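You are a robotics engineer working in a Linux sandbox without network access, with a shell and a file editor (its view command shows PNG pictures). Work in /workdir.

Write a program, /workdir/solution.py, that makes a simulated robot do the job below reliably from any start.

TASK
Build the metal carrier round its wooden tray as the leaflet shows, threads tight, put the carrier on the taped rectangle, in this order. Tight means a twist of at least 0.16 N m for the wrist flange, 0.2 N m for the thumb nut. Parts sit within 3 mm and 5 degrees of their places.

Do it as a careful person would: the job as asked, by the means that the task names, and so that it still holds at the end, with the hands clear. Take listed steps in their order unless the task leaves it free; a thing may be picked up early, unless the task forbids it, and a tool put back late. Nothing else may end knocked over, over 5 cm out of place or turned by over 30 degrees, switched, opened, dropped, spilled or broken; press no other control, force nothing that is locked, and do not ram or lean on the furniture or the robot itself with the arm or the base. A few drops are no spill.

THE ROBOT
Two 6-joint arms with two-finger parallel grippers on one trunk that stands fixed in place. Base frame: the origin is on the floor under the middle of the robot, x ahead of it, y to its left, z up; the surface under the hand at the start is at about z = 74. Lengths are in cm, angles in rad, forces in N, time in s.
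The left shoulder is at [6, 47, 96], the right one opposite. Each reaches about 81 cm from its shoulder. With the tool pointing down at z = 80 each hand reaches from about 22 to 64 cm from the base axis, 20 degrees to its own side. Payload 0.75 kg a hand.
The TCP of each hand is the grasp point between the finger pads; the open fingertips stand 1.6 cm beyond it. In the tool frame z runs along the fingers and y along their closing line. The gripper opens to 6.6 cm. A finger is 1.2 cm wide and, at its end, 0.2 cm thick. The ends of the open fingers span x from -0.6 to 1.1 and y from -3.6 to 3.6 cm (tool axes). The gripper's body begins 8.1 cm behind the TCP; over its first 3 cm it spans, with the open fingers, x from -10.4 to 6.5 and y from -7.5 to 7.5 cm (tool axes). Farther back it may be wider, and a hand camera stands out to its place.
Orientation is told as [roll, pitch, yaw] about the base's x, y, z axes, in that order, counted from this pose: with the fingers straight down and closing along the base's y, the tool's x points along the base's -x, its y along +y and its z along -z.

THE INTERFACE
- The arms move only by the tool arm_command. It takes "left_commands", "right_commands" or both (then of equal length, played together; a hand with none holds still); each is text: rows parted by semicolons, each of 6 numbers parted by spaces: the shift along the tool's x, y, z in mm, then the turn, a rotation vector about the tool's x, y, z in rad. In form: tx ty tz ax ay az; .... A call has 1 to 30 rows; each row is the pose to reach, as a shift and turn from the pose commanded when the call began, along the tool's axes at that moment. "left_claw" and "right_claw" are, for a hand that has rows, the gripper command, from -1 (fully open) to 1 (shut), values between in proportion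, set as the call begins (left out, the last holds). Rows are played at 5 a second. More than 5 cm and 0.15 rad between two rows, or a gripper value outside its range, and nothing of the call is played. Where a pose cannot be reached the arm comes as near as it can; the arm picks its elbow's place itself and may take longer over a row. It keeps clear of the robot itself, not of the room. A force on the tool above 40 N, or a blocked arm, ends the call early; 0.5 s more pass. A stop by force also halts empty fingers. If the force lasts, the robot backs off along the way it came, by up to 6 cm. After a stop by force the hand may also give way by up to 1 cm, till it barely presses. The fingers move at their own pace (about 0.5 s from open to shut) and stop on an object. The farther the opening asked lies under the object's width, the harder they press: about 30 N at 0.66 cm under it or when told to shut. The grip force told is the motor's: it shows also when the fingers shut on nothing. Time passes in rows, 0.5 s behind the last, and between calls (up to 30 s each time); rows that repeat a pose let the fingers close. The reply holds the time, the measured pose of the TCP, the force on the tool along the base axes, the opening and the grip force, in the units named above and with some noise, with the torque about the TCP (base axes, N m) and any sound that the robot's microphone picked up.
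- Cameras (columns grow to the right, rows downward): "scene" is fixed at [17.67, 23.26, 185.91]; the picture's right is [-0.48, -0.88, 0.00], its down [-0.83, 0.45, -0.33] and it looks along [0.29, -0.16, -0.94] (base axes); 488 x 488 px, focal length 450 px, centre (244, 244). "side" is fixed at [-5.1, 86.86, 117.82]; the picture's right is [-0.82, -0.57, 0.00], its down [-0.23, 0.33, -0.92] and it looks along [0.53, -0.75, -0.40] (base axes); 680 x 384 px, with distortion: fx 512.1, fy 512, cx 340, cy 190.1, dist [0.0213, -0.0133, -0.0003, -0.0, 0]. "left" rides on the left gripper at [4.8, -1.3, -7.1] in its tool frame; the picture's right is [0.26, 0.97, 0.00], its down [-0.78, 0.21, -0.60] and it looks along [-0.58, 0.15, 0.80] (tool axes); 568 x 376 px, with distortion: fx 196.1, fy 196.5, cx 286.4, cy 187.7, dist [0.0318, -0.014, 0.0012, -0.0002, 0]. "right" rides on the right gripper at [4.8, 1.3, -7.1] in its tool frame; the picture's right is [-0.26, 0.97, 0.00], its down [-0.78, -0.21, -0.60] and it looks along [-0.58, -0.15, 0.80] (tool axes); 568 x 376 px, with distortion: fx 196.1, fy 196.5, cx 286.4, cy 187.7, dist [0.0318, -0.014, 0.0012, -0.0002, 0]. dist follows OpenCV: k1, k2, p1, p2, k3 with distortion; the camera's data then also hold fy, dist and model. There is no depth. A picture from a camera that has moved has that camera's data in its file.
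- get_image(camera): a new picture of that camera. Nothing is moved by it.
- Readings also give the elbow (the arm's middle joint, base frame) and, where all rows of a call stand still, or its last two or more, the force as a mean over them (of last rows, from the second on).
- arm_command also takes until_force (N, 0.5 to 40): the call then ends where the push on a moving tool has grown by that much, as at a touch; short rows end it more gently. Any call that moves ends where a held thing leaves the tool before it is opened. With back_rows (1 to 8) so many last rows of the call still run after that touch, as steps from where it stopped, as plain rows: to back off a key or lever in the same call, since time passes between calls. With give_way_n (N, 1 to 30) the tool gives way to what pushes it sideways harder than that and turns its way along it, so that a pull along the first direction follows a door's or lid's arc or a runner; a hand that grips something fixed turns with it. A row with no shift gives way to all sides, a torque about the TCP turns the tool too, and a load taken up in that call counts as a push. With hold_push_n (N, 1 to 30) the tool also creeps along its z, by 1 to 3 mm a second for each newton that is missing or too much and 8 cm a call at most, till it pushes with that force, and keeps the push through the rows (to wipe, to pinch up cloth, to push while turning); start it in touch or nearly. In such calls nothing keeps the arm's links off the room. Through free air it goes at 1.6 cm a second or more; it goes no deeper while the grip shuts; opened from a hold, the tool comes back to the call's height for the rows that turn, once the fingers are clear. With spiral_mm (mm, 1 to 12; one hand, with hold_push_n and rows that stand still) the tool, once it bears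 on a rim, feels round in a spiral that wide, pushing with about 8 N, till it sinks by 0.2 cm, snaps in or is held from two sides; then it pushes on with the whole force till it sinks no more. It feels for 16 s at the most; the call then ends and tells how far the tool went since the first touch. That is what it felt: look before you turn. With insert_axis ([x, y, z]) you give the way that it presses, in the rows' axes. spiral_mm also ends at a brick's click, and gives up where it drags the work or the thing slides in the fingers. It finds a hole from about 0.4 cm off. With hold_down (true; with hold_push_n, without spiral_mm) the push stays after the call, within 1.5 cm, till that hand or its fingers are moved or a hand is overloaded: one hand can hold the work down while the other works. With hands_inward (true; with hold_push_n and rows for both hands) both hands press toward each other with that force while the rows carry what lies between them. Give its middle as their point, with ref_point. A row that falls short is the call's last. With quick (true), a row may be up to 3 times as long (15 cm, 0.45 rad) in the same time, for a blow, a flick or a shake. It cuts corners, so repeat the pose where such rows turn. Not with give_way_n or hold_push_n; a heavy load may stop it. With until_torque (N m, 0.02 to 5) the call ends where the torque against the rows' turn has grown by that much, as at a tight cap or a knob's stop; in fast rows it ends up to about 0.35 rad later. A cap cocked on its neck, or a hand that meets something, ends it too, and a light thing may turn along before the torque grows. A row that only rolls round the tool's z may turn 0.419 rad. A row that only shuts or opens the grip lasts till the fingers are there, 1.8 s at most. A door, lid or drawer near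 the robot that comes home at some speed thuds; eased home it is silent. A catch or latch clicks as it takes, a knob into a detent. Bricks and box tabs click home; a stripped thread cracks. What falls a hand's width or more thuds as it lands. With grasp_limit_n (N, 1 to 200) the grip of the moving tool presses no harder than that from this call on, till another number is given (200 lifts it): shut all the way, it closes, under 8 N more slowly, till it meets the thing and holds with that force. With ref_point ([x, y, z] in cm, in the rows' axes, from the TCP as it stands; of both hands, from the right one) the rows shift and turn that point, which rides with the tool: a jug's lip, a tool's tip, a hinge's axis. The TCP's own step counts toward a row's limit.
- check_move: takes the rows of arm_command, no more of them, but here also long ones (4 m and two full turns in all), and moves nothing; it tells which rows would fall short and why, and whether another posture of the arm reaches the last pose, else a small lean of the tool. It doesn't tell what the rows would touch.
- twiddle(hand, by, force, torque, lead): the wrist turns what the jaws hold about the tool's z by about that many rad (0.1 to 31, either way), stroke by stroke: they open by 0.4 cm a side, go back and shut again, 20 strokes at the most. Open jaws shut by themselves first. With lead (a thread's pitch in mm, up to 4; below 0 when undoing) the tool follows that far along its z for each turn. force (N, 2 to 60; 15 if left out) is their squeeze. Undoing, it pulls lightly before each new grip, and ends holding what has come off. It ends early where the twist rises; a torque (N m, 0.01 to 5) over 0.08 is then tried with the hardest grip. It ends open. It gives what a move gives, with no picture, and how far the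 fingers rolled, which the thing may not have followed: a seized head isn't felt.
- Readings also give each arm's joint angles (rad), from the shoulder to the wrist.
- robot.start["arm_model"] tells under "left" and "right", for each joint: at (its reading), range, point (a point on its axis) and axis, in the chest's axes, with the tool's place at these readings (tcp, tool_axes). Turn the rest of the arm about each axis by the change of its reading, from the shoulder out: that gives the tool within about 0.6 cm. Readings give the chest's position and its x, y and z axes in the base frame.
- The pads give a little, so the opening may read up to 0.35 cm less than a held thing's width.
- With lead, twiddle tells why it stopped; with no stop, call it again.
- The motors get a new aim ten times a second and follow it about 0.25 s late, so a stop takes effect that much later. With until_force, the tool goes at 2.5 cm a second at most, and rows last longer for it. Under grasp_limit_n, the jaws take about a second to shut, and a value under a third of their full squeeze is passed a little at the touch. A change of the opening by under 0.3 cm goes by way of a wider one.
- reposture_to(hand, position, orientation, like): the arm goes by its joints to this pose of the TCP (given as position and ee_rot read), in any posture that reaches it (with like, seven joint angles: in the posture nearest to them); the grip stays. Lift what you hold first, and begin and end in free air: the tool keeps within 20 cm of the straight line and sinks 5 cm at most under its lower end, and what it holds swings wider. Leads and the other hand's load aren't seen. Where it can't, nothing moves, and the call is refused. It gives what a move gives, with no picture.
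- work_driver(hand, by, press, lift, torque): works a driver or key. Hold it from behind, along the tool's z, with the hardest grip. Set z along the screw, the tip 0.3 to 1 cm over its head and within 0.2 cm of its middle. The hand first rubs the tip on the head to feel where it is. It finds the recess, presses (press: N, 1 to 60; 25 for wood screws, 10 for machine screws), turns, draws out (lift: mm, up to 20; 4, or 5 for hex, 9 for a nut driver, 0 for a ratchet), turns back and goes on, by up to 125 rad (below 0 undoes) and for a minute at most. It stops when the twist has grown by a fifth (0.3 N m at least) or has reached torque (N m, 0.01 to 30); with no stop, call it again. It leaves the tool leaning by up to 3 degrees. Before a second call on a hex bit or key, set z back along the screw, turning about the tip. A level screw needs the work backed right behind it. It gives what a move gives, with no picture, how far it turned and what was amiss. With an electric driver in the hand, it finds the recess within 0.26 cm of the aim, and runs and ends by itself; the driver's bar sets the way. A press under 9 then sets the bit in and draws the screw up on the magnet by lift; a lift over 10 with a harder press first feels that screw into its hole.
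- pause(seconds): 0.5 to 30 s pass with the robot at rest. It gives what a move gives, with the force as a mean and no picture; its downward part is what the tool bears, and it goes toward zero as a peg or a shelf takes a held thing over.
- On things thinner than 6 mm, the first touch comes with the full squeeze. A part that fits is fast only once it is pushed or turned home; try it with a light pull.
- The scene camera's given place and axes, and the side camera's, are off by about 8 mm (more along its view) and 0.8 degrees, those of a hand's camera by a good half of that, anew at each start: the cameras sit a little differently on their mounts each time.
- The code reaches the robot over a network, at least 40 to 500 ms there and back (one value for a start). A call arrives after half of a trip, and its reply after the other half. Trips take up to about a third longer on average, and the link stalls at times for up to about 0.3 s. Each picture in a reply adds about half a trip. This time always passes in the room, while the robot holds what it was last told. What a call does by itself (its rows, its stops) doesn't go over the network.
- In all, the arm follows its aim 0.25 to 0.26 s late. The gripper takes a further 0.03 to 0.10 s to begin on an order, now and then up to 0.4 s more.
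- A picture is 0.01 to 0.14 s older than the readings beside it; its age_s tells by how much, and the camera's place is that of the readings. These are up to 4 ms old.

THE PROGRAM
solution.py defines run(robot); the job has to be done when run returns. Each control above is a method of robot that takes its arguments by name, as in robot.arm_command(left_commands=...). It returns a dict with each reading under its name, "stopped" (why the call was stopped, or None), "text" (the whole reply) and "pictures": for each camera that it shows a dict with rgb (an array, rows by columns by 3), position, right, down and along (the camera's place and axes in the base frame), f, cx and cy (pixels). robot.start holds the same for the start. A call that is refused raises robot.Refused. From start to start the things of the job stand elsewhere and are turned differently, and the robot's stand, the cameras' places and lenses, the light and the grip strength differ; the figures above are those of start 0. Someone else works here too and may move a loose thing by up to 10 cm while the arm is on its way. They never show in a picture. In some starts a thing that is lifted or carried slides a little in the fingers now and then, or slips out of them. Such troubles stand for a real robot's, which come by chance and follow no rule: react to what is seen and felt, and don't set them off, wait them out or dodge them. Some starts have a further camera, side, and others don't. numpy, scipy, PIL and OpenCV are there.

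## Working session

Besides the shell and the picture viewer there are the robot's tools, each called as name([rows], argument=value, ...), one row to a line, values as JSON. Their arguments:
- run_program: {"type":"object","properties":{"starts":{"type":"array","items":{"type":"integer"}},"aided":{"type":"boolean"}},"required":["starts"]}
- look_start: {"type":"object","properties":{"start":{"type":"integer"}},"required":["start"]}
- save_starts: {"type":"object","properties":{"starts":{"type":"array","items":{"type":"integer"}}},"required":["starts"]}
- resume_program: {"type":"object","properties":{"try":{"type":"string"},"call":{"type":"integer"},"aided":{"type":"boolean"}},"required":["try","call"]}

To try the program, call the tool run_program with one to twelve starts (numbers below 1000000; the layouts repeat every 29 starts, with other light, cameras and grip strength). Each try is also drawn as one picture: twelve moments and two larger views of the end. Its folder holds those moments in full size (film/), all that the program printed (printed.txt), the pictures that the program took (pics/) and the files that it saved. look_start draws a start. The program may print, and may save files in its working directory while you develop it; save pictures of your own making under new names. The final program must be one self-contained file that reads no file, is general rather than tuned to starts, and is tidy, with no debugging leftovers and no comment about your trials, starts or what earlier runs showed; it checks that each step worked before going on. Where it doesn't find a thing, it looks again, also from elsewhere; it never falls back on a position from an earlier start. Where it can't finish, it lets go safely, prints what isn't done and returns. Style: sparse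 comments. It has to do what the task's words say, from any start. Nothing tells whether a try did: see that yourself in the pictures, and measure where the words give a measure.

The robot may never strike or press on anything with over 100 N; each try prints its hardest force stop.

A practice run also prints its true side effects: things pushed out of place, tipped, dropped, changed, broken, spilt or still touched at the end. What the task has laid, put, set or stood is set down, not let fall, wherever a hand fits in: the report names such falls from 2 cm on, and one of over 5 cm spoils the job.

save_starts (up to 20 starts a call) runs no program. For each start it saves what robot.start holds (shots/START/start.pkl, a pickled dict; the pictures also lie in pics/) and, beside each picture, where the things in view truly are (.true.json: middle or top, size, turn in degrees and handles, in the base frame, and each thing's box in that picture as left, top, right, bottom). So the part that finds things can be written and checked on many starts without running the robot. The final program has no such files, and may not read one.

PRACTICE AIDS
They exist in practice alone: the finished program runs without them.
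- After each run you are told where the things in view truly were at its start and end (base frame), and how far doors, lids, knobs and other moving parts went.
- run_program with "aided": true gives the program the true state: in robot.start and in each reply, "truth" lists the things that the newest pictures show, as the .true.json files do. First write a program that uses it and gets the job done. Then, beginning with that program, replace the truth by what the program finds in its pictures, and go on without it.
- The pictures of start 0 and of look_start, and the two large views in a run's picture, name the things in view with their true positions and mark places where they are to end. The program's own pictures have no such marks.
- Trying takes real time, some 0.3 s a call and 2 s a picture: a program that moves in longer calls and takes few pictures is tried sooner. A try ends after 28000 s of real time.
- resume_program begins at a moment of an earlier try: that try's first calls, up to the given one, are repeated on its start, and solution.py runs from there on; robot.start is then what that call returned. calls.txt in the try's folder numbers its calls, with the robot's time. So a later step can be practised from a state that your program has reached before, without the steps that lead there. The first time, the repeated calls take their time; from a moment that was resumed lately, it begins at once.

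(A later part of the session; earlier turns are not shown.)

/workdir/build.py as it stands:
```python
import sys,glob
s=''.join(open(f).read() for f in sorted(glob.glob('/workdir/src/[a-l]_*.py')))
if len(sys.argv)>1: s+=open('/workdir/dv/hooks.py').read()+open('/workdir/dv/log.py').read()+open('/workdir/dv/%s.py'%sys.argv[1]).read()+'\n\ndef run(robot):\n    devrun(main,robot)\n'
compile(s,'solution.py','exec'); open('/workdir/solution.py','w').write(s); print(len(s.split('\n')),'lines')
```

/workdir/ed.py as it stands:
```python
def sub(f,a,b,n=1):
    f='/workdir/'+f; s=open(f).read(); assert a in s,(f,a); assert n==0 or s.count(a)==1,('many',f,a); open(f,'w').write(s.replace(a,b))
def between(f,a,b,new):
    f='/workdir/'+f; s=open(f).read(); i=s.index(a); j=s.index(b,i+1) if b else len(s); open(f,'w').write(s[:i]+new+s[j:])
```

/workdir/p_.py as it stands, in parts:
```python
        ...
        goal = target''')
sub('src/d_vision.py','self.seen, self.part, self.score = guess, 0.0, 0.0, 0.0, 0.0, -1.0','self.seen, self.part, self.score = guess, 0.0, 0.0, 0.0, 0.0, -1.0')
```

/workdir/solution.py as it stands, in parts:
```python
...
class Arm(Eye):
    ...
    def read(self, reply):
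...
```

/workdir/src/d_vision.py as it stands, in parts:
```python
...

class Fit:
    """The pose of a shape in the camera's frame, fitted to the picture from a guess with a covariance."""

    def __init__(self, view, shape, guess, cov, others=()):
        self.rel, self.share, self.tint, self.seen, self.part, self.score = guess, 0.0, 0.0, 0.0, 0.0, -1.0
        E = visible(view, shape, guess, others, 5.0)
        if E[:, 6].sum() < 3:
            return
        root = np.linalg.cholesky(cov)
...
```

```bash
cd /workdir && python - <<'E'
from ed import *
import re
s=open('src/d_vision.py').read()
i=s.index('class Fit'); print(s[i:i+2600])
E
python build.py e8 && wc -l solution.py
```

```text
class Fit:
    """The pose of a shape in the camera's frame, fitted to the picture from a guess with a covariance."""

    def __init__(self, view, shape, guess, cov, others=()):
        self.rel, self.share, self.tint, self.seen, self.part, self.score = guess, 0.0, 0.0, 0.0, 0.0, -1.0
        E = visible(view, shape, guess, others, 5.0)
        if E[:, 6].sum() < 3:
            return
        root = np.linalg.cholesky(cov)
        spots = shape.spots[unhidden(view, guess(shape.spots[:, :3]), others)]
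        tries = [self.refine(view, shape, guess, root, z, others, spots, (2.5, 2, 1.5))
                 for z in rough_poses(view, E, spots, guess, root)]
        z = max(tries, key=lambda t: t[0])[1]
        self.score, z = self.refine(view, shape, guess, root, z, others, spots, (1.2, 1, 1))
        self.off = norm(z)
        E = shape.edges(self.rel.inv.p, 0.506)
        E = E[~shape.hides(self.rel.inv.p, E[:, :3], -0.02)]
        self.length = 0.5 * E[unhidden(view, self.rel(E[:, :3]), others), 6].sum()
        self.part = 2 * self.length / (E[:, 6].sum() + 1e-9)

    def refine(self, view, shape, guess, root, z, others, spots, sigmas):
        self.rel = guess.nudged(root @ z)
        E = visible(view, shape, self.rel, others, 3.5)
        self.seen = E[:, 6].sum()
        if self.seen < 3:
            return -1.0, z
        for sigma in sigmas:
            r, w, J, self.share = matches(view, E, self.rel, sigma)
            w = w * 0.6 / sigma ** 2
            self.info, self.pull = J.T @ (J * w[:, None]), J.T @ (w * r)
            self.at = self.rel
            z = z + np.linalg.solve(root.T @ self.info @ root + np.eye(6), root.T @ self.pull - z)
            self.rel = guess.nudged(root @ z)
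        self.tint = float(tint(view, spots, self.rel))
        return self.share + 0.4 * self.tint - 0.006 * z @ z, z

    def verdict(self):
        """The pose by the picture alone, and its weight."""
        rel = self.at.nudged(np.linalg.solve(self.info + spread(0.5, 0.5, 0.5, 8, 8, 8), self.pull))
        noise = lever(rel.p) @ spread(*[0.03] * 3, *[0.0012] * 3) @ lever(rel.p).T
        noise += spread(0.02, 0.02, 0.003 * norm(rel.p), *[0.003] * 3)
        return rel, np.linalg.solve(np.eye(6) + self.info @ noise, self.info)

2940 lines
2939 solution.py
```

run_program(starts=[15,17,18,19,21,22,24,25,26,30,31,32], aided=true)

```text
start 15: the program ran to its end; ended at 1944 s after 898 calls; force stops 0; side effects: none; picture: runs/017_start15/film.png
truly, at the start (base frame, cm): carrier middle [56.9, -16.6, 82.9], turned -79.0 degrees; short wooden tray middle [45.7, 7.8, 75.1], turned -92.0 degrees; inert cartridge middle [33.4, 30.1, 75.4], turned 3.0 degrees; inert cartridge middle [36.8, 30.2, 75.4], turned 3.0 degrees; inert cartridge middle [40.2, 30.2, 75.4], turned 3.0 degrees; inert cartridge middle [43.6, 30.2, 75.4], turned 3.0 degrees; inert cartridge middle [47.0, 30.2, 75.4], turned 3.0 degrees; pierced side plate middle [54.6, 24.6, 82.5], turned 8.0 degrees; pierced side plate middle [59.5, 25.2, 82.5], turned 8.0 degrees; air cylinder head middle [42.0, -47.5, 76.3], turned 65.0 degrees; thumb nut middle [31.9, -25.6, 74.7], turned -74.0 degrees; thumb nut middle [29.9, -35.6, 74.7], turned -160.0 degrees; wrist flange middle [36.7, -14.9, 75.8], turned -108.0 degrees; blue air coupler middle [68.6, 11.4, 75.4], turned -117.0 degrees; blue air coupler middle [61.4, 38.6, 75.4], turned -166.0 degrees; taped rectangle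 top [42.5, -43.5, 74.0], turned -90.0 degrees
truly, at the end (base frame, cm): carrier middle [37.9, 9.7, 82.9], turned -5.0 degrees; short wooden tray middle [38.1, 10.6, 75.5], turned -6.0 degrees; inert cartridge middle [38.9, 17.3, 75.7], turned 120.0 degrees; inert cartridge middle [37.9, 7.1, 75.7], turned -94.0 degrees; inert cartridge middle [38.5, 14.0, 75.7], turned -94.0 degrees; inert cartridge middle [38.0, 10.4, 75.7], turned 88.0 degrees; inert cartridge middle [37.5, 3.6, 75.7], turned 85.0 degrees; pierced side plate middle [29.9, 11.2, 81.9], turned -6.0 degrees; pierced side plate middle [46.0, 9.7, 81.9], turned -5.0 degrees; air cylinder head middle [38.0, 10.5, 91.7], turned 174.0 degrees; thumb nut middle [28.3, 11.4, 91.0], turned -115.0 degrees; thumb nut middle [47.6, 9.5, 90.9], turned -56.0 degrees; wrist flange middle [38.0, 10.5, 94.6], turned 111.0 degrees; blue air coupler middle [68.6, 11.4, 75.4], turned -117.0 degrees; blue air coupler middle [32.5, 11.0, 94.2], turned -129.0 degrees; taped rectangle top [42.5, -43.5, 74.0], turned -90.0 degrees
 <lambda>
    f=getattr(cls,name); setattr(cls,name,lambda self,*a,**k:h(f,self,*a,**k))
                                                             ~^^^^^^^^^^^^^^^
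  File "solution.py", line 2871, in _
    r=f(B,things,seat,*a); say('* installed',seat.thing.name,mm(seat.miss(seat.thing)),loc(seat.thing)); return r
  File "solution.py", line 2531, in install
    self.fetch(things, seat)
    ~~~~~~~~~~^^^^^^^^^^^^^^
  File "solution.py", line 2363, in fetch
    raise Trouble(f"the {things[0].name} cannot be brought to its place")
<run_path>.Trouble: the coupler cannot be brought to its place

[898 1943s p203] real 2975 cpu 90

start 17: the program ran to its end; ended at 1728 s after 962 calls; force stops 0; side effects: none; picture: runs/017_start17/film.png
truly, at the start (base frame, cm): carrier middle [40.4, 4.6, 82.9], turned 21.0 degrees; short wooden tray middle [39.3, 30.7, 75.1], turned -86.0 degrees; inert cartridge middle [33.6, 49.7, 75.4], turned 4.0 degrees; inert cartridge middle [37.0, 49.8, 75.4], turned 4.0 degrees; inert cartridge middle [40.4, 49.9, 75.4], turned 4.0 degrees; inert cartridge middle [43.8, 49.9, 75.4], turned 4.0 degrees; inert cartridge middle [47.2, 50.0, 75.4], turned 4.0 degrees; pierced side plate middle [66.2, 38.9, 82.5], turned 32.0 degrees; pierced side plate middle [70.5, 41.6, 82.5], turned 32.0 degrees; air cylinder head middle [61.4, -28.2, 76.3], turned -64.0 degrees; thumb nut middle [56.6, 30.4, 74.7], turned 121.0 degrees; thumb nut middle [50.1, -14.9, 74.7], turned 126.0 degrees; wrist flange middle [66.9, 12.3, 75.8], turned 165.0 degrees; blue air coupler middle [61.1, 18.1, 75.4], turned -138.0 degrees; blue air coupler middle [61.3, 24.1, 75.4], turned -167.0 degrees; taped rectangle top [42.5, -28.5, 74.0], turned -90.0 degrees
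truly, at the end (base frame, cm): carrier middle [42.6, -28.8, 82.9], turned 91.0 degrees; short wooden tray middle [41.9, -28.7, 75.5], turned 91.0 degrees; inert cartridge middle [42.2, -28.5, 75.7], turned -179.0 degrees; inert cartridge middle [34.8, -28.6, 75.7], turned -2.0 degrees; inert cartridge middle [45.6, -28.4, 75.7], turned 178.0 degrees; inert cartridge middle [38.4, -28.5, 75.7], turned 3.0 degrees; inert cartridge middle [48.9, -28.4, 75.7], turned -179.0 degrees; pierced side plate middle [42.0, -36.9, 81.9], turned 91.0 degrees; pierced side plate middle [41.8, -20.7, 81.9], turned 91.0 degrees; air cylinder head middle [41.8, -28.8, 91.7], turned 91.0 degrees; thumb nut middle [41.7, -19.1, 90.9], turned 18.0 degrees; thumb nut middle [42.0, -38.5, 90.9], turned 101.0 degrees; wrist flange middle [41.8, -28.8, 94.6], turned -44.0 degrees; blue air coupler middle [41.9, -34.3, 94.1], turned -171.0 degrees; blue air coupler middle [41.8, -23.3, 94.1], turned 134.0 degrees; taped rectangle top [42.5, -28.5, 74.0], turned -90.0 degrees
[962 1728s p217] real 2771 cpu 90

start 18: the program ran to its end; ended at 1839 s after 907 calls; force stops 1, the hardest at 40 N; side effects: none; picture: runs/017_start18/film.png
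truly, at the start (base frame, cm): carrier middle [52.9, -6.2, 82.9], turned 13.0 degrees; short wooden tray middle [46.6, 20.7, 75.1], turned -81.0 degrees; inert cartridge middle [33.0, 38.6, 75.4], turned 4.0 degrees; inert cartridge middle [36.3, 38.7, 75.4], turned 4.0 degrees; inert cartridge middle [39.7, 38.8, 75.4], turned 4.0 degrees; inert cartridge middle [43.1, 38.9, 75.4], turned 4.0 degrees; inert cartridge middle [46.5, 39.0, 75.4], turned 4.0 degrees; pierced side plate middle [62.2, 28.0, 82.5], turned 18.0 degrees; pierced side plate middle [67.0, 29.5, 82.5], turned 18.0 degrees; air cylinder head middle [62.9, -41.4, 76.3], turned -120.0 degrees; thumb nut middle [32.3, -8.8, 74.7], turned 113.0 degrees; thumb nut middle [52.8, -24.5, 74.7], turned -96.0 degrees; wrist flange middle [64.7, 11.4, 75.8], turned 25.0 degrees; blue air coupler middle [53.4, 37.0, 75.4], turned 147.0 degrees; blue air coupler middle [30.8, 4.4, 75.4], turned -128.0 degrees; taped rectangle top [42.5, -38.5, 74.0], turned -90.0 degrees
truly, at the end (base frame, cm): carrier middle [42.4, -38.6, 82.9], turned 91.0 degrees; short wooden tray middle [41.6, -38.5, 75.5], turned -89.0 degrees; inert cartridge middle [41.3, -38.3, 75.7], turned -2.0 degrees; inert cartridge middle [35.1, -38.3, 75.7], turned -177.0 degrees; inert cartridge middle [48.3, -38.3, 75.7], turned -175.0 degrees; inert cartridge middle [45.0, -38.3, 75.7], turned 3.0 degrees; inert cartridge middle [38.5, -38.3, 75.7], turned 3.0 degrees; pierced side plate middle [41.8, -46.7, 81.9], turned 91.0 degrees; pierced side plate middle [41.6, -30.5, 81.9], turned 91.0 degrees; air cylinder head middle [41.8, -38.6, 91.7], turned 91.0 degrees; thumb nut middle [41.8, -48.3, 90.9], turned -10.0 degrees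; thumb nut middle [41.6, -28.9, 90.9], turned 47.0 degrees; wrist flange middle [41.8, -38.6, 94.6], turned -14.0 degrees; blue air coupler middle [41.8, -44.1, 94.1], turned -167.0 degrees; blue air coupler middle [41.7, -33.1, 94.1], turned -51.0 degrees; taped rectangle top [42.5, -38.5, 74.0], turned -90.0 degrees
[907 1839s p220] real 2982 cpu 84

start 19: the program ran to its end; ended at 1595 s after 905 calls; force stops 0; side effects: none; picture: runs/017_start19/film.png
truly, at the start (base frame, cm): carrier middle [44.9, -38.9, 82.9], turned -10.0 degrees; short wooden tray middle [40.5, 13.5, 75.1], turned -93.0 degrees; inert cartridge middle [33.3, 35.9, 75.4], turned -18.0 degrees; inert cartridge middle [36.5, 34.7, 75.4], turned -18.0 degrees; inert cartridge middle [39.7, 33.5, 75.4], turned -18.0 degrees; inert cartridge middle [42.9, 32.3, 75.4], turned -18.0 degrees; inert cartridge middle [46.1, 31.1, 75.4], turned -18.0 degrees; pierced side plate middle [57.8, 17.7, 82.5], turned -19.0 degrees; pierced side plate middle [62.5, 16.0, 82.5], turned -19.0 degrees; air cylinder head middle [72.6, -50.4, 76.3], turned 60.0 degrees; thumb nut middle [41.7, -7.7, 74.7], turned 36.0 degrees; thumb nut middle [58.0, -23.6, 74.7], turned 0.0 degrees; wrist flange middle [35.9, -1.0, 75.8], turned -46.0 degrees; blue air coupler middle [52.3, -20.6, 75.4], turned -43.0 degrees; blue air coupler middle [51.7, 2.7, 75.4], turned 101.0 degrees; taped rectangle top [42.5, -43.5, 74.0], turned -90.0 degrees
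truly, at the end (base frame, cm): carrier middle [42.5, -43.3, 82.9], turned 90.0 degrees; short wooden tray middle [41.8, -43.2, 75.5], turned -90.0 degrees; inert cartridge middle [34.8, -43.2, 75.7], turned -3.0 degrees; inert cartridge middle [38.1, -43.1, 75.7], turned 0.0 degrees; inert cartridge middle [48.6, -43.0, 75.7], turned -178.0 degrees; inert cartridge middle [44.9, -43.1, 75.7], turned 1.0 degrees; inert cartridge middle [41.6, -43.1, 75.7], turned -3.0 degrees; pierced side plate middle [41.9, -51.4, 81.9], turned 90.0 degrees; pierced side plate middle [41.9, -35.3, 81.9], turned 90.0 degrees; air cylinder head middle [41.9, -43.3, 91.7], turned 90.0 degrees; thumb nut middle [41.8, -53.0, 90.9], turned -7.0 degrees; thumb nut middle [41.9, -33.6, 90.9], turned -78.0 degrees; wrist flange middle [41.9, -43.3, 94.6], turned 1.0 degrees; blue air coupler middle [41.9, -37.8, 94.1], turned -95.0 degrees; blue air coupler middle [41.9, -48.8, 94.1], turned -3.0 degrees; taped rectangle top [42.5, -43.5, 74.0], turned -90.0 degrees
[905 1595s p217] real 2809 cpu 88

start 21: the program ran to its end; ended at 1647 s after 956 calls; force stops 0; side effects: none; picture: runs/017_start21/film.png
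truly, at the start (base frame, cm): carrier middle [53.0, -15.0, 82.9], turned 92.0 degrees; short wooden tray middle [38.4, 13.6, 75.1], turned -82.0 degrees; inert cartridge middle [32.6, 33.6, 75.4], turned -3.0 degrees; inert cartridge middle [36.0, 33.2, 75.4], turned -3.0 degrees; inert cartridge middle [39.4, 32.9, 75.4], turned -3.0 degrees; inert cartridge middle [42.8, 32.5, 75.4], turned -3.0 degrees; inert cartridge middle [46.2, 32.1, 75.4], turned -3.0 degrees; pierced side plate middle [54.1, 26.3, 82.5], turned 3.0 degrees; pierced side plate middle [59.1, 26.6, 82.5], turned 3.0 degrees; air cylinder head middle [59.8, -45.8, 76.3], turned -96.0 degrees; thumb nut middle [41.0, -42.0, 74.7], turned -53.0 degrees; thumb nut middle [32.7, -12.3, 74.7], turned 27.0 degrees; wrist flange middle [60.2, 6.3, 75.8], turned -75.0 degrees; blue air coupler middle [70.9, 29.4, 75.4], turned 161.0 degrees; blue air coupler middle [66.1, 9.2, 75.4], turned -139.0 degrees; taped rectangle top [42.5, -43.5, 74.0], turned -90.0 degrees
truly, at the end (base frame, cm): carrier middle [42.4, -43.6, 82.9], turned -90.0 degrees; short wooden tray middle [43.2, -43.4, 75.5], turned -90.0 degrees; inert cartridge middle [50.2, -43.2, 75.7], turned 178.0 degrees; inert cartridge middle [43.0, -43.2, 75.7], turned 3.0 degrees; inert cartridge middle [39.7, -43.2, 75.7], turned -8.0 degrees; inert cartridge middle [46.4, -43.2, 75.7], turned -171.0 degrees; inert cartridge middle [36.2, -43.3, 75.7], turned 2.0 degrees; pierced side plate middle [43.1, -35.5, 81.9], turned 90.0 degrees; pierced side plate middle [43.2, -51.7, 81.9], turned 90.0 degrees; air cylinder head middle [43.2, -43.5, 91.7], turned 90.0 degrees; thumb nut middle [43.2, -53.3, 90.9], turned -11.0 degrees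; thumb nut middle [43.0, -33.9, 90.9], turned 147.0 degrees; wrist flange middle [43.2, -43.5, 94.6], turned -164.0 degrees; blue air coupler middle [43.2, -49.0, 94.1], turned -169.0 degrees; blue air coupler middle [43.1, -38.0, 94.1], turned 42.0 degrees; taped rectangle top [42.5, -43.5, 74.0], turned -90.0 degrees
[956 1647s p223] real 2760 cpu 87

start 22: the program ran to its end; ended at 1533 s after 872 calls; force stops 0; side effects: none; picture: runs/017_start22/film.png
truly, at the start (base frame, cm): carrier middle [44.2, 4.0, 82.9], turned 99.0 degrees; short wooden tray middle [45.4, 29.6, 75.1], turned -88.0 degrees; inert cartridge middle [35.0, 50.2, 75.4], turned -10.0 degrees; inert cartridge middle [38.3, 49.5, 75.4], turned -10.0 degrees; inert cartridge middle [41.6, 48.7, 75.4], turned -10.0 degrees; inert cartridge middle [44.9, 48.0, 75.4], turned -10.0 degrees; inert cartridge middle [48.2, 47.3, 75.4], turned -10.0 degrees; pierced side plate middle [63.4, 42.3, 82.5], turned 16.0 degrees; pierced side plate middle [68.2, 43.7, 82.5], turned 16.0 degrees; air cylinder head middle [65.1, -33.2, 76.3], turned 11.0 degrees; thumb nut middle [29.6, -15.6, 74.7], turned 115.0 degrees; thumb nut middle [53.9, -23.0, 74.7], turned 138.0 degrees; wrist flange middle [64.5, 30.3, 75.8], turned 142.0 degrees; blue air coupler middle [64.3, 9.8, 75.4], turned -179.0 degrees; blue air coupler middle [67.4, 24.1, 75.4], turned 65.0 degrees; taped rectangle top [42.5, -28.5, 74.0], turned -90.0 degrees
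truly, at the end (base frame, cm): carrier middle [42.3, -28.5, 82.9], turned 90.0 degrees; short wooden tray middle [41.5, -28.4, 75.5], turned 90.0 degrees; inert cartridge middle [41.7, -28.3, 75.7], turned -178.0 degrees; inert cartridge middle [48.4, -28.5, 75.7], turned -179.0 degrees; inert cartridge middle [45.0, -28.4, 75.7], turned 4.0 degrees; inert cartridge middle [38.1, -28.4, 75.7], turned 1.0 degrees; inert cartridge middle [34.9, -28.3, 75.7], turned -177.0 degrees; pierced side plate middle [41.6, -36.6, 81.9], turned 90.0 degrees; pierced side plate middle [41.6, -20.2, 81.9], turned -90.0 degrees; air cylinder head middle [41.6, -28.6, 91.7], turned -90.0 degrees; thumb nut middle [41.6, -38.2, 90.9], turned -110.0 degrees; thumb nut middle [41.7, -18.8, 90.9], turned -107.0 degrees; wrist flange middle [41.6, -28.5, 94.6], turned 159.0 degrees; blue air coupler middle [41.6, -34.0, 94.1], turned 62.0 degrees; blue air coupler middle [41.6, -23.0, 94.1], turned 152.0 degrees; taped rectangle top [42.5, -28.5, 74.0], turned -90.0 degrees
[872 1532s p204] real 2547 cpu 80

start 24: the program ran to its end; ended at 1781 s after 1058 calls; force stops 0; side effects: none; picture: runs/017_start24/film.png
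truly, at the start (base frame, cm): carrier middle [45.2, -6.5, 82.9], turned -88.0 degrees; short wooden tray middle [39.5, 17.7, 75.1], turned -86.0 degrees; inert cartridge middle [31.6, 35.7, 75.4], turned 14.0 degrees; inert cartridge middle [34.9, 36.3, 75.4], turned 14.0 degrees; inert cartridge middle [38.3, 37.0, 75.4], turned 14.0 degrees; inert cartridge middle [41.6, 37.6, 75.4], turned 14.0 degrees; inert cartridge middle [44.9, 38.3, 75.4], turned 14.0 degrees; pierced side plate middle [58.6, 34.6, 82.5], turned 5.0 degrees; pierced side plate middle [63.6, 35.0, 82.5], turned 5.0 degrees; air cylinder head middle [64.0, -49.6, 76.3], turned 127.0 degrees; thumb nut middle [29.9, -2.1, 74.7], turned -30.0 degrees; thumb nut middle [60.7, -29.4, 74.7], turned -174.0 degrees; wrist flange middle [64.2, -11.6, 75.8], turned -119.0 degrees; blue air coupler middle [66.8, 16.5, 75.4], turned -71.0 degrees; blue air coupler middle [58.5, 5.2, 75.4], turned -63.0 degrees; taped rectangle top [42.5, -38.5, 74.0], turned -90.0 degrees
truly, at the end (base frame, cm): carrier middle [42.4, -38.5, 82.9], turned -89.0 degrees; short wooden tray middle [43.1, -38.3, 75.5], turned -89.0 degrees; inert cartridge middle [43.1, -38.1, 75.7], turned 3.0 degrees; inert cartridge middle [36.1, -38.3, 75.7], turned 1.0 degrees; inert cartridge middle [46.8, -38.2, 75.7], turned -179.0 degrees; inert cartridge middle [49.8, -38.1, 75.7], turned 3.0 degrees; inert cartridge middle [39.7, -38.3, 75.7], turned -177.0 degrees; pierced side plate middle [43.1, -30.4, 81.9], turned 90.0 degrees; pierced side plate middle [43.2, -46.5, 81.9], turned 90.0 degrees; air cylinder head middle [43.2, -38.5, 91.7], turned 91.0 degrees; thumb nut middle [43.0, -28.8, 90.9], turned 159.0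 degrees; thumb nut middle [43.2, -48.2, 90.9], turned 146.0 degrees; wrist flange middle [43.2, -38.5, 94.6], turned -86.0 degrees; blue air coupler middle [43.2, -44.0, 94.1], turned -82.0 degrees; blue air coupler middle [43.1, -33.0, 94.1], turned 11.0 degrees; taped rectangle top [42.5, -38.5, 74.0], turned -90.0 degrees
[1058 1781s p241] real 2923 cpu 87

start 25: the program ran to its end; ended at 1785 s after 890 calls; force stops 0; side effects: none; picture: runs/017_start25/film.png
truly, at the start (base frame, cm): carrier middle [49.1, 1.2, 82.9], turned -8.0 degrees; short wooden tray middle [41.8, 25.0, 75.1], turned 2.0 degrees; inert cartridge middle [33.7, 46.2, 75.4], turned 5.0 degrees; inert cartridge middle [37.0, 46.4, 75.4], turned 5.0 degrees; inert cartridge middle [40.4, 46.6, 75.4], turned 5.0 degrees; inert cartridge middle [43.8, 46.7, 75.4], turned 5.0 degrees; inert cartridge middle [47.2, 46.9, 75.4], turned 5.0 degrees; pierced side plate middle [54.3, 36.3, 82.5], turned 6.0 degrees; pierced side plate middle [59.3, 36.9, 82.5], turned 6.0 degrees; air cylinder head middle [57.2, -41.3, 76.3], turned 29.0 degrees; thumb nut middle [30.1, 11.7, 74.7], turned 36.0 degrees; thumb nut middle [30.7, 0.7, 74.7], turned -39.0 degrees; wrist flange middle [58.7, 53.0, 75.8], turned -98.0 degrees; blue air coupler middle [63.4, 24.5, 75.4], turned 168.0 degrees; blue air coupler middle [29.7, 32.4, 75.4], turned -111.0 degrees; taped rectangle top [42.5, -28.5, 74.0], turned -90.0 degrees
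truly, at the end (base frame, cm): carrier middle [42.4, -28.7, 82.9], turned 90.0 degrees; short wooden tray middle [41.6, -28.6, 75.5], turned -90.0 degrees; inert cartridge middle [41.9, -28.4, 75.7], turned -178.0 degrees; inert cartridge middle [48.5, -28.4, 75.7], turned -171.0 degrees; inert cartridge middle [45.1, -28.4, 75.7], turned 2.0 degrees; inert cartridge middle [35.1, -28.6, 75.7], turned -177.0 degrees; inert cartridge middle [38.4, -28.4, 75.7], turned 2.0 degrees; pierced side plate middle [41.8, -36.8, 81.9], turned -90.0 degrees; pierced side plate middle [41.6, -20.6, 81.9], turned 90.0 degrees; air cylinder head middle [41.7, -28.7, 91.7], turned -90.0 degrees; thumb nut middle [41.8, -38.4, 90.9], turned 44.0 degrees; thumb nut middle [41.6, -19.0, 90.9], turned 20.0 degrees; wrist flange middle [41.7, -28.7, 94.6], turned -113.0 degrees; blue air coupler middle [41.7, -23.2, 94.1], turned -53.0 degrees; blue air coupler middle [41.8, -34.2, 94.1], turned -169.0 degrees; taped rectangle top [42.5, -28.5, 74.0], turned -90.0 degrees
[890 1784s p229] real 2853 cpu 95

start 26: the program ran to its end; ended at 1604 s after 918 calls; force stops 0; side effects: none; picture: runs/017_start26/film.png
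truly, at the start (base frame, cm): carrier middle [46.1, -5.9, 82.9], turned -133.0 degrees; short wooden tray middle [34.6, 21.3, 75.1], turned -94.0 degrees; inert cartridge middle [28.0, 41.1, 75.4], turned 18.0 degrees; inert cartridge middle [31.3, 42.0, 75.4], turned 18.0 degrees; inert cartridge middle [34.6, 42.8, 75.4], turned 18.0 degrees; inert cartridge middle [37.9, 43.7, 75.4], turned 18.0 degrees; inert cartridge middle [41.2, 44.6, 75.4], turned 18.0 degrees; pierced side plate middle [49.5, 33.8, 82.5], turned -4.0 degrees; pierced side plate middle [54.4, 33.4, 82.5], turned -4.0 degrees; air cylinder head middle [51.7, -45.2, 76.3], turned 140.0 degrees; thumb nut middle [65.8, 7.3, 74.7], turned 78.0 degrees; thumb nut middle [23.0, -25.7, 74.7], turned 157.0 degrees; wrist flange middle [55.8, 19.5, 75.8], turned -164.0 degrees; blue air coupler middle [63.2, 28.9, 75.4], turned 71.0 degrees; blue air coupler middle [26.5, 3.0, 75.4], turned 97.0 degrees; taped rectangle top [37.5, -33.5, 74.0], turned -90.0 degrees
truly, at the end (base frame, cm): carrier middle [37.7, -33.5, 82.9], turned -90.0 degrees; short wooden tray middle [38.5, -33.4, 75.5], turned 90.0 degrees; inert cartridge middle [31.8, -33.2, 75.7], turned 0.0 degrees; inert cartridge middle [38.8, -33.2, 75.7], turned 178.0 degrees; inert cartridge middle [45.5, -33.1, 75.7], turned 178.0 degrees; inert cartridge middle [35.4, -33.3, 75.7], turned -177.0 degrees; inert cartridge middle [41.9, -33.2, 75.7], turned -175.0 degrees; pierced side plate middle [38.3, -25.4, 81.9], turned 90.0 degrees; pierced side plate middle [38.4, -41.6, 81.9], turned -90.0 degrees; air cylinder head middle [38.4, -33.5, 91.7], turned -90.0 degrees; thumb nut middle [38.3, -23.8, 91.0], turned 148.0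 degrees; thumb nut middle [38.4, -43.2, 90.9], turned -131.0 degrees; wrist flange middle [38.4, -33.6, 94.6], turned -42.0 degrees; blue air coupler middle [38.4, -39.1, 94.1], turned 55.0 degrees; blue air coupler middle [38.4, -28.1, 94.2], turned 11.0 degrees; taped rectangle top [37.5, -33.5, 74.0], turned -90.0 degrees
[918 1604s p205] real 2665 cpu 78

start 30: the program ran to its end; ended at 1662 s after 898 calls; force stops 0; side effects: none; picture: runs/017_start30/film.png
truly, at the start (base frame, cm): carrier middle [53.2, 1.7, 82.9], turned 6.0 degrees; short wooden tray middle [40.0, 26.4, 75.1], turned 119.0 degrees; inert cartridge middle [32.6, 46.5, 75.4], turned 6.0 degrees; inert cartridge middle [36.0, 46.7, 75.4], turned 6.0 degrees; inert cartridge middle [39.4, 46.9, 75.4], turned 6.0 degrees; inert cartridge middle [42.8, 47.1, 75.4], turned 6.0 degrees; inert cartridge middle [46.2, 47.3, 75.4], turned 6.0 degrees; pierced side plate middle [66.1, 43.6, 82.5], turned -32.0 degrees; pierced side plate middle [70.4, 41.0, 82.5], turned -32.0 degrees; air cylinder head middle [57.1, -28.7, 76.3], turned 133.0 degrees; thumb nut middle [31.6, -5.7, 74.7], turned 73.0 degrees; thumb nut middle [33.7, -26.1, 74.7], turned -73.0 degrees; wrist flange middle [61.7, 23.8, 75.8], turned -106.0 degrees; blue air coupler middle [66.0, 18.2, 75.4], turned -174.0 degrees; blue air coupler middle [55.1, 31.7, 75.4], turned -58.0 degrees; taped rectangle top [42.5, -28.5, 74.0], turned -90.0 degrees
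truly, at the end (base frame, cm): carrier middle [42.4, -28.4, 82.9], turned 90.0 degrees; short wooden tray middle [41.6, -28.4, 75.5], turned 90.0 degrees; inert cartridge middle [41.7, -28.5, 75.7], turned -178.0 degrees; inert cartridge middle [48.6, -28.2, 75.7], turned -178.0 degrees; inert cartridge middle [45.2, -28.3, 75.7], turned 6.0 degrees; inert cartridge middle [35.0, -28.3, 75.7], turned -177.0 degrees; inert cartridge middle [38.3, -28.3, 75.7], turned 7.0 degrees; pierced side plate middle [41.7, -36.5, 81.9], turned -90.0 degrees; pierced side plate middle [41.7, -20.4, 81.9], turned -90.0 degrees; air cylinder head middle [41.7, -28.5, 91.7], turned 90.0 degrees; thumb nut middle [41.7, -38.1, 90.9], turned 148.0 degrees; thumb nut middle [41.7, -18.7, 90.9], turned 29.0 degrees; wrist flange middle [41.7, -28.5, 94.6], turned 137.0 degrees; blue air coupler middle [41.7, -23.0, 94.1], turned -37.0 degrees; blue air coupler middle [41.7, -34.0, 94.1], turned -131.0 degrees; taped rectangle top [42.5, -28.5, 74.0], turned -90.0 degrees
[898 1662s p219] real 2741 cpu 84

start 31: the program ran to its end; ended at 1465 s after 858 calls; force stops 0; side effects: none; picture: runs/017_start31/film.png
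truly, at the start (base frame, cm): carrier middle [48.6, 1.0, 82.9], turned -97.0 degrees; short wooden tray middle [39.7, 27.0, 75.1], turned -80.0 degrees; inert cartridge middle [34.1, 47.7, 75.4], turned 3.0 degrees; inert cartridge middle [37.5, 47.7, 75.4], turned 3.0 degrees; inert cartridge middle [40.9, 47.8, 75.4], turned 3.0 degrees; inert cartridge middle [44.3, 47.8, 75.4], turned 3.0 degrees; inert cartridge middle [47.7, 47.8, 75.4], turned 3.0 degrees; pierced side plate middle [55.0, 41.6, 82.5], turned 5.0 degrees; pierced side plate middle [60.0, 42.0, 82.5], turned 5.0 degrees; air cylinder head middle [61.5, -37.1, 76.3], turned 64.0 degrees; thumb nut middle [31.2, 6.7, 74.7], turned 127.0 degrees; thumb nut middle [48.9, -22.5, 74.7], turned -116.0 degrees; wrist flange middle [65.4, 15.6, 75.8], turned -71.0 degrees; blue air coupler middle [55.1, 29.7, 75.4], turned 150.0 degrees; blue air coupler middle [63.7, -1.8, 75.4], turned -78.0 degrees; taped rectangle top [42.5, -28.5, 74.0], turned -90.0 degrees
truly, at the end (base frame, cm): carrier middle [39.0, 22.3, 82.9], turned -114.0 degrees; short wooden tray middle [39.8, 21.8, 75.5], turned -114.0 degrees; inert cartridge middle [39.7, 21.8, 75.7], turned -22.0 degrees; inert cartridge middle [33.5, 24.7, 75.7], turned -22.0 degrees; inert cartridge middle [42.8, 20.4, 75.7], turned 157.0 degrees; inert cartridge middle [36.6, 23.1, 75.7], turned 159.0 degrees; inert cartridge middle [46.2, 19.2, 75.7], turned 153.0 degrees; pierced side plate middle [43.0, 29.4, 81.9], turned -114.0 degrees; pierced side plate middle [36.3, 14.6, 81.9], turned 66.0 degrees; air cylinder head middle [39.8, 22.0, 91.7], turned -114.0 degrees; thumb nut middle [43.7, 30.8, 90.9], turned -103.0 degrees;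 thumb nut middle [35.7, 13.1, 90.9], turned -116.0 degrees; wrist flange middle [39.8, 22.0, 94.6], turned 1.0 degrees; blue air coupler middle [42.0, 27.0, 94.1], turned 47.0 degrees; blue air coupler middle [63.7, -1.8, 75.4], turned -78.0 degrees; taped rectangle top [42.5, -28.5, 74.0], turned -90.0 degrees
lf.nipples)),
                             ~~~~~~~~~^^^^^^^^^^^^^^^^^^^^^^^^^^^^^
  File "solution.py", line 2662, in fill
    self.persist(self.install, [t for t in things if not self.built(t)], seat)
    ~~~~~~~~~~~~^^^^^^^^^^^^^^^^^^^^^^^^^^^^^^^^^^^^^^^^^^^^^^^^^^^^^^^^^^^^^^
  File "solution.py", line 2652, in persist
    self.recover(trouble)
    ~~~~~~~~~~~~^^^^^^^^^
  File "solution.py", line 2929, in rec
    if D.cpu>12 or D.t>2700: say('* TROUBLE',trouble); raise RuntimeError('stop')
                                                       ^^^^^^^^^^^^^^^^^^^^^^^^^^
RuntimeError: stop

[858 1465s p203] real 2424 cpu 86

start 32: the program ran to its end; ended at 1751 s after 1034 calls; force stops 0; side effects: none; picture: runs/017_start32/film.png
truly, at the start (base frame, cm): carrier middle [41.9, -7.1, 82.9], turned 176.0 degrees; short wooden tray middle [39.5, 21.4, 75.1], turned -86.0 degrees; inert cartridge middle [30.0, 40.7, 75.4], turned 6.0 degrees; inert cartridge middle [33.4, 40.8, 75.4], turned 6.0 degrees; inert cartridge middle [36.8, 41.0, 75.4], turned 6.0 degrees; inert cartridge middle [40.1, 41.2, 75.4], turned 6.0 degrees; inert cartridge middle [43.5, 41.4, 75.4], turned 6.0 degrees; pierced side plate middle [53.2, 32.8, 82.5], turned 7.0 degrees; pierced side plate middle [58.2, 33.4, 82.5], turned 7.0 degrees; air cylinder head middle [47.5, -31.7, 76.3], turned 18.0 degrees; thumb nut middle [38.9, 8.7, 74.7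], turned -54.0 degrees; thumb nut middle [61.2, -5.9, 74.7], turned -82.0 degrees; wrist flange middle [74.7, 32.9, 75.8], turned -74.0 degrees; blue air coupler middle [64.4, 18.8, 75.4], turned -118.0 degrees; blue air coupler middle [62.8, -30.8, 75.4], turned -32.0 degrees; taped rectangle top [42.5, -38.5, 74.0], turned -90.0 degrees
truly, at the end (base frame, cm): carrier middle [42.6, -38.4, 82.9], turned -90.0 degrees; short wooden tray middle [43.4, -38.3, 75.5], turned -90.0 degrees; inert cartridge middle [43.6, -38.1, 75.7], turned 177.0 degrees; inert cartridge middle [50.0, -38.1, 75.7], turned 0.0 degrees; inert cartridge middle [36.7, -38.1, 75.7], turned 3.0 degrees; inert cartridge middle [47.1, -38.1, 75.7], turned -179.0 degrees; inert cartridge middle [40.0, -38.1, 75.7], turned -177.0 degrees; pierced side plate middle [43.2, -30.3, 81.9], turned 90.0 degrees; pierced side plate middle [43.3, -46.5, 81.9], turned 90.0 degrees; air cylinder head middle [43.3, -38.5, 91.7], turned -90.0 degrees; thumb nut middle [43.2, -28.7, 90.9], turned 14.0 degrees; thumb nut middle [43.3, -48.1, 90.9], turned 180.0 degrees; wrist flange middle [43.3, -38.5, 94.6], turned -69.0 degrees; blue air coupler middle [43.3, -33.0, 94.1], turned -51.0 degrees; blue air coupler middle [43.3, -44.0, 94.1], turned 133.0 degrees; taped rectangle top [42.5, -38.5, 74.0], turned -90.0 degrees
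[1034 1751s p223] real 2973 cpu 86
```

```bash
cd /workdir; cat lg.sh; for s in 15 17 18 19 21 22 24 25 26 30 31 32; do echo "== $s"; grep -a "TROUBLE\|END" runs/017_start$s/log.txt | cut -c1-170 | head -14; done
```

```text
#!/bin/bash
# lg.sh RUN START [level] [from call] [to call]
f=runs/$(printf %03d $((10#$1)))_start$2/log.txt; pat='\] \*'; [ "$3" = 2 ] && pat='\] (\*|  [a-z<])'; [ "$3" = 3 ] && pat='\]'
grep -E "^\[[0-9]+ .*$pat" $f | grep -vE "> stops so far[^|]*$" | awk -v a=${4:-0} -v b=${5:-99999} '{n=substr($1,2)+0; if(n>=a&&n<=b)print}' | sed -E 's/ +/ /g; s/\[ /[/g; s/ \]/]/g; s/74\.0[01] //g; s/ t0\.[0-2]\)/)/g; s/fit pic //' | cut -c1-${W:-190}
== 15
[898 1943s p203] * TROUBLE the coupler has to be taken another way come_to<grasp<take<carry<relay<<genexpr><fetch<install<persist
[898 1943s p203] * TROUBLE the coupler cannot be brought to its place fetch<install<persist
[898 1943s p203] * TROUBLE the coupler cannot be brought to its place fetch<install<persist
[898 1943s p203] * TROUBLE the coupler cannot be brought to its place fetch<install<persist
[898 1943s p203] * TROUBLE the coupler cannot be brought to its place fetch<install<persist
[898 1943s p203] * TROUBLE the coupler cannot be brought to its place fetch<install<persist
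[898 1943s p203] * TROUBLE the coupler cannot be brought to its place fetch<install<persist
    try: play_steps(B); B.withdraw(); say('* END',B.undone)
== 17
[295 539s p90] * TROUBLE the head has slipped out check_hold<go<travel<set_down<carry<relay<<genexpr><fetch<install<persist
[410 724s p114] * TROUBLE the nut is not where it should be measure<come_to<grasp<take<fetch<install<persist
[422 744s p119] * TROUBLE the nut is not where it should be measure<come_to<grasp<take<carry<relay<<genexpr><fetch<install<persist
[962 1728s p217] * END []
== 18
[611 1245s p167] * TROUBLE the fingers do not get round the nut come_to<poise<screw<persist
[907 1839s p220] * END []
== 19
[905 1595s p217] * END []
== 21
[112 206s p40] * TROUBLE the fingers miss the tray grasp<take<fetch<install<persist
[119 216s p41] * TROUBLE the tray has slipped out check_hold<glance<take<fetch<install<persist
[633 1091s p168] * TROUBLE the fingers do not get round the nut come_to<poise<wrench<tighten<persist
[956 1647s p223] * END []
== 22
[192 335s p59] * TROUBLE the cartridge has slipped out check_hold<glance<take<fetch<install<persist
[872 1532s p204] * END []
== 24
[71 124s p32] * TROUBLE the tray is not where it should be measure<come_to<grasp<take<fetch<install<persist
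[1053 1766s p239] * TROUBLE the carrier is not where it should be pull<drag<deliver<persist
[1058 1781s p241] * END []
== 25
[250 512s p84] * TROUBLE the cartridge has to be taken anew way_in<align<aim<insert<lodge<install<persist
[475 949s p147] * TROUBLE the nut is not where it should be measure<come_to<grasp<take<fetch<install<persist
[495 986s p152] * TROUBLE the nut is not where it should be measure<set_down<carry<set_upright<recover<rec<persist
[890 1784s p229] * END []
== 26
[918 1604s p205] * END ['a nut took a twist of only 0.20 N m']
== 30
[340 627s p109] * TROUBLE the head is not where it should be measure<come_to<grasp<take<fetch<install<persist
[898 1662s p219] * END []
== 31
[66 123s p28] * TROUBLE the tray is not where it should be measure<sight<align<aim<insert<lodge<install<persist
[72 134s p30] * TROUBLE the tray is not where it should be measure<sight<align<aim<insert<lodge<install<persist
[78 145s p32] * TROUBLE the tray is not where it should be measure<sight<align<aim<insert<lodge<install<persist
[84 157s p34] * TROUBLE the tray is not where it should be measure<sight<align<aim<insert<lodge<install<persist
[90 168s p36] * TROUBLE the tray is not where it should be measure<sight<align<aim<insert<lodge<install<persist
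[106 206s p40] * TROUBLE the tray is not where it should be measure<set_down<put_aside<way_in<align<aim<insert<lodge<install<persist
[858 1465s p203] * TROUBLE the coupler cannot be brought to its place fetch<install<persist
[858 1465s p203] * TROUBLE the coupler cannot be brought to its place fetch<install<persist
[858 1465s p203] * TROUBLE the coupler cannot be brought to its place fetch<install<persist
[858 1465s p203] * TROUBLE the coupler cannot be brought to its place fetch<install<persist
[858 1465s p203] * TROUBLE the coupler cannot be brought to its place fetch<install<persist
[858 1465s p203] * TROUBLE the coupler cannot be brought to its place fetch<install<persist
[858 1465s p203] * TROUBLE the coupler cannot be brought to its place
    try: play_steps(B); B.withdraw(); say('* END',B.undone)
== 32
[107 190s p40] * TROUBLE the nut has slipped out check_hold<go<travel<set_down<carry<relay<gather<place_for_building<persist
[126 216s p44] * TROUBLE the nut has slipped out check_hold<go<travel<set_down<carry<set_upright<recover<rec<persist
[1027 1732s p220] * TROUBLE the carrier is not where it should be pull<drag<deliver<persist
[1034 1751s p223] * END []
```

```bash
cd /workdir && W=170 ./lg.sh 17 15 1 | cut -c1-190 | head -90
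```

```text
[0 0s p0] * STEP 0 finding the parts
[37 90s p17] * STEP 1 room for the tray
[39 96s p18] * take right flange (36.51 -15.37 y0.2) lean15 skew0 cost0.1
[56 130s p22] * set_down flange (30.00 1.00 y150.0) -> (29.91 0.81 73.73 y150.2)
[56 130s p22] * take right nut (31.61 -26.17 y0.0) lean25 skew0 cost0.4
[72 166s p26] * set_down nut (32.00 7.00 y180.0) -> (31.94 7.04 73.91 y-179.9)
[89 208s p30] * drag (57.35 -17.13 y-79.9) for (39.50 -16.50 y-94.9) -> (40.03 -16.76 74.03 y-97.2) [([39.5, -16.1, 82.9], -97.0)]
[89 208s p30] * STEP 2 the tray
[89 208s p30] * take left tray (45.78 7.15 y87.9) lean-45 skew0 cost2.3
[120 266s p42] * installed tray [0.19 -0.08 0.02|0.4 0.1 0.3] T[0.11 0.02 1.5] y0 t0
[120 266s p42] * STEP 3 room for building
[120 266s p42] * take left nut (31.98 7.12 y-179.9) lean0 skew0 cost0.0
[138 312s p46] * set_down nut (40.00 41.00 y0.0) -> (39.96 40.93 73.97 y-0.1)
[140 317s p47] * take left flange (29.98 0.93 y150.2) lean0 skew0 cost0.0
[158 361s p51] * set_down flange (54.00 37.00 y90.0) -> (54.05 37.04 73.85 y90.4)
[179 410s p56] * drag (40.07 -16.61 y-97.0) for (38.00 10.50 y8.1) -> (38.06 10.02 73.99 y6.3) [([38.0, 9.5, 82.9], 7.0)]
[179 410s p56] * STEP 4 the cartridges
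[179 410s p56] * take left cartridge (47.13 29.85 75.37 y-89.5) lean-15 skew0 cost0.2
[201 463s p62] * installed cartridge [0.16 0.21 -0.04|-0.0 0.1 0.3] T[0.18 -6.58 1.7] y93 t91
[201 463s p62] * take left cartridge (37.02 29.74 75.37 y-89.8) lean0 skew0 cost0.0
[229 516s p68] * installed cartridge [-0.46 0.15 0.06|-0.0 -0.6 -0.2] T[0.3 -3.57 1.7] y-87 t91
[229 516s p68] * take left cartridge (43.86 29.75 75.38 y-90.0) lean-15 skew0 cost0.2
[253 570s p74] * installed cartridge [0.16 -0.01 0.18|0.0 -1.0 0.2] T[-0. 0.01 1.7] y93 t91
[253 570s p74] * take left cartridge (40.48 29.74 75.38 y-89.9) lean0 skew0 cost0.0
[274 610s p80] * installed cartridge [-0.51 0.01 0.33|0.0 -1.0 0.3] T[0.26 3.3 1.7] y-87 t91
[274 610s p80] * take left cartridge (33.68 29.74 75.37 y-90.0) lean0 skew0 cost0.0
[297 652s p86] * installed cartridge [-0.01 -0.25 0.16|-0.0 -0.4 -1.2] T[0.32 6.63 1.7] y92 t91
[297 652s p86] * STEP 5 the side plates
[297 652s p86] * take left plate (54.77 24.00 75.00 y7.2) lean-15 skew0 cost0.8
[332 712s p98] * installed plate [0.04 -0.06 -0.04|0.0 -0.0 -0.0] T[-8.09 -0.07 7.9] y0 t0
[332 712s p98] * take left plate (59.82 24.59 75.00 y7.2) lean30 skew0 cost1.8
[366 778s p110] * installed plate [-0.04 -0.07 0.04|-0.2 -0.1 -0.0] T[8.07 -0.02 7.9] y0 t0
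[366 778s p110] * STEP 6 the head
[366 778s p110] * take right head (41.62 -48.08 y64.9) lean0 skew0 cost0.0
[387 824s p114] * set_down head (34.00 -15.00 y120.0) -> (34.13 -14.93 73.99 y120.1)
[387 824s p114] * take left head (34.13 -14.93 73.99 y120.1) lean45 skew0 cost8.8
[408 882s p118] * set_down head (40.00 47.00 y0.0) -> (40.05 47.00 74.10 y0.1)
[408 882s p118] * take left head (40.05 47.00 74.10 y0.1) lean0 skew0 cost0.0
[442 948s p130] * installed head [0.09 -0.05 0.04|-0.1 0.2 -0.1] T[0.08 -0.11 17.7] y-180 t0
[442 948s p130] * STEP 7 the thumb nuts
[442 948s p130] * take left nut (40.11 40.89 y-0.2) lean0 skew0 cost0.0
[465 996s p136] * installed nut [0.03 0.05 0.41|-0.2 -0.3 -0.0] T[-9.7 -0.04 17.5] y-90 t0
[496 1073s p141] * screwed nut (0.17,) [0.00 -0.00 0.17|0.0 0.0 -0.0] T[-9.79 -0. 17.1] y165 t0 H17.7 t0
[496 1073s p141] * take right nut (29.78 -35.93 y0.1) lean15 skew0 cost0.1
[514 1112s p145] * set_down nut (30.00 -7.00 y90.0) -> (29.91 -6.96 73.93 y89.7)
[514 1112s p145] * take left nut (29.91 -6.96 73.93 y89.7) lean-15 skew0 cost0.4
[533 1160s p149] * set_down nut (40.00 41.00 y30.0) -> (39.95 41.03 73.93 y29.7)
[533 1160s p149] * take left nut (39.95 41.03 73.93 y29.7) lean0 skew0 cost0.0
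[548 1190s p153] * set_down nut (40.00 49.00 y0.0) -> (40.01 49.03 73.95 y0.4)
[548 1190s p153] * take left nut (40.01 49.03 73.95 y0.4) lean0 skew0 cost0.0
[563 1216s p157] * set_down nut (48.00 49.00 y0.0) -> (48.00 49.03 73.98 y-0.1)
[563 1216s p157] * take left nut (48.00 49.03 73.98 y-0.1) lean0 skew0 cost0.0
[587 1259s p163] * installed nut [-0.00 0.05 0.51|0.1 -0.3 0.0] T[9.65 -0.07 17.5] y3 t0
[630 1371s p170] * screwed nut (-1.0,) [0.00 0.00 0.00|0.0 0.0 -0.0] T[9.77 0.12 16.9] y-51 t0 H17.8 t1
[644 1406s p172] * screwed nut () [0.00 0.00 0.09|-0.0 0.0 -0.0] T[-9.7 -0.11 17.1] y-107 t0 H17.7 t0
[670 1464s p173] * wrench nut 0.12 False T[-9.7 -0.11 17.] y175 t0 H17.7 t0
[693 1513s p174] * wrench nut 0.14 False T[-9.69 -0.01 17.] y101 t0 H17.7 t0
[717 1565s p175] * wrench nut 0.14 False T[-9.7 -0.11 17.] y23 t0 H17.7 t0
[739 1614s p176] * wrench nut 0.18 False T[-9.78 0.1 17.] y-48 t0 H17.7 t0
[762 1663s p177] * wrench nut 0.19 False T[-9.69 -0.08 17.] y-109 t0 H17.7 t0
[773 1686s p179] * wrench nut 0.15 True T[9.75 -0.08 16.9] y-52 t0 H17.7 t0
[788 1717s p180] * wrench nut 0.37 True T[9.74 0.09 16.9] y-51 t0 H17.7 t0
[789 1717s p181] * STEP 8 the flange
[789 1717s p181] * take left flange (54.28 37.01 y90.6) lean0 skew0 cost0.0
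[814 1766s p187] * installed flange [-0.05 -0.00 0.39|0.5 -0.4 0.0] T[-0.02 0.11 21.1] y116 t0
[850 1851s p193] * screwed flange (-1.0,) [0.00 -0.00 0.15|-0.0 0.0 -0.0] T[0.04 0.01 20.6] y136 t0 H17.7 t0
[869 1884s p195] * wrench flange 0.30 True T[0.03 0.11 20.6] y116 t0 H17.7 t0
[870 1884s p196] * STEP 9 the couplers
[870 1884s p196] * take left coupler (61.87 38.04 y0.2) lean0 skew0 cost1.3
[891 1929s p201] * click True w2.61 F[4. -6. 3.] T[-5.49 0.12 20.2] y-124 t0
[895 1935s p202] * installed coupler [-0.03 -0.00 -0.05|0.0 -0.0 0.0] T[-5.49 0.12 20.2] y-124 t0
[895 1935s p202] * take left coupler (68.78 10.72 y0.2) lean-48 skew0 cost4.4
[898 1943s p203] * TROUBLE the coupler has to be taken another way come_to<grasp<take<carry<relay<<genexpr><fetch<install<persist
[898 1943s p203] * TROUBLE the coupler cannot be brought to its place fetch<install<persist
[898 1943s p203] * TROUBLE the coupler cannot be brought to its place fetch<install<persist
[898 1943s p203] * TROUBLE the coupler cannot be brought to its place fetch<install<persist
[898 1943s p203] * TROUBLE the coupler cannot be brought to its place fetch<install<persist
[898 1943s p203] * TROUBLE the coupler cannot be brought to its place fetch<install<persist
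[898 1943s p203] * TROUBLE the coupler cannot be brought to its place fetch<install<persist
```

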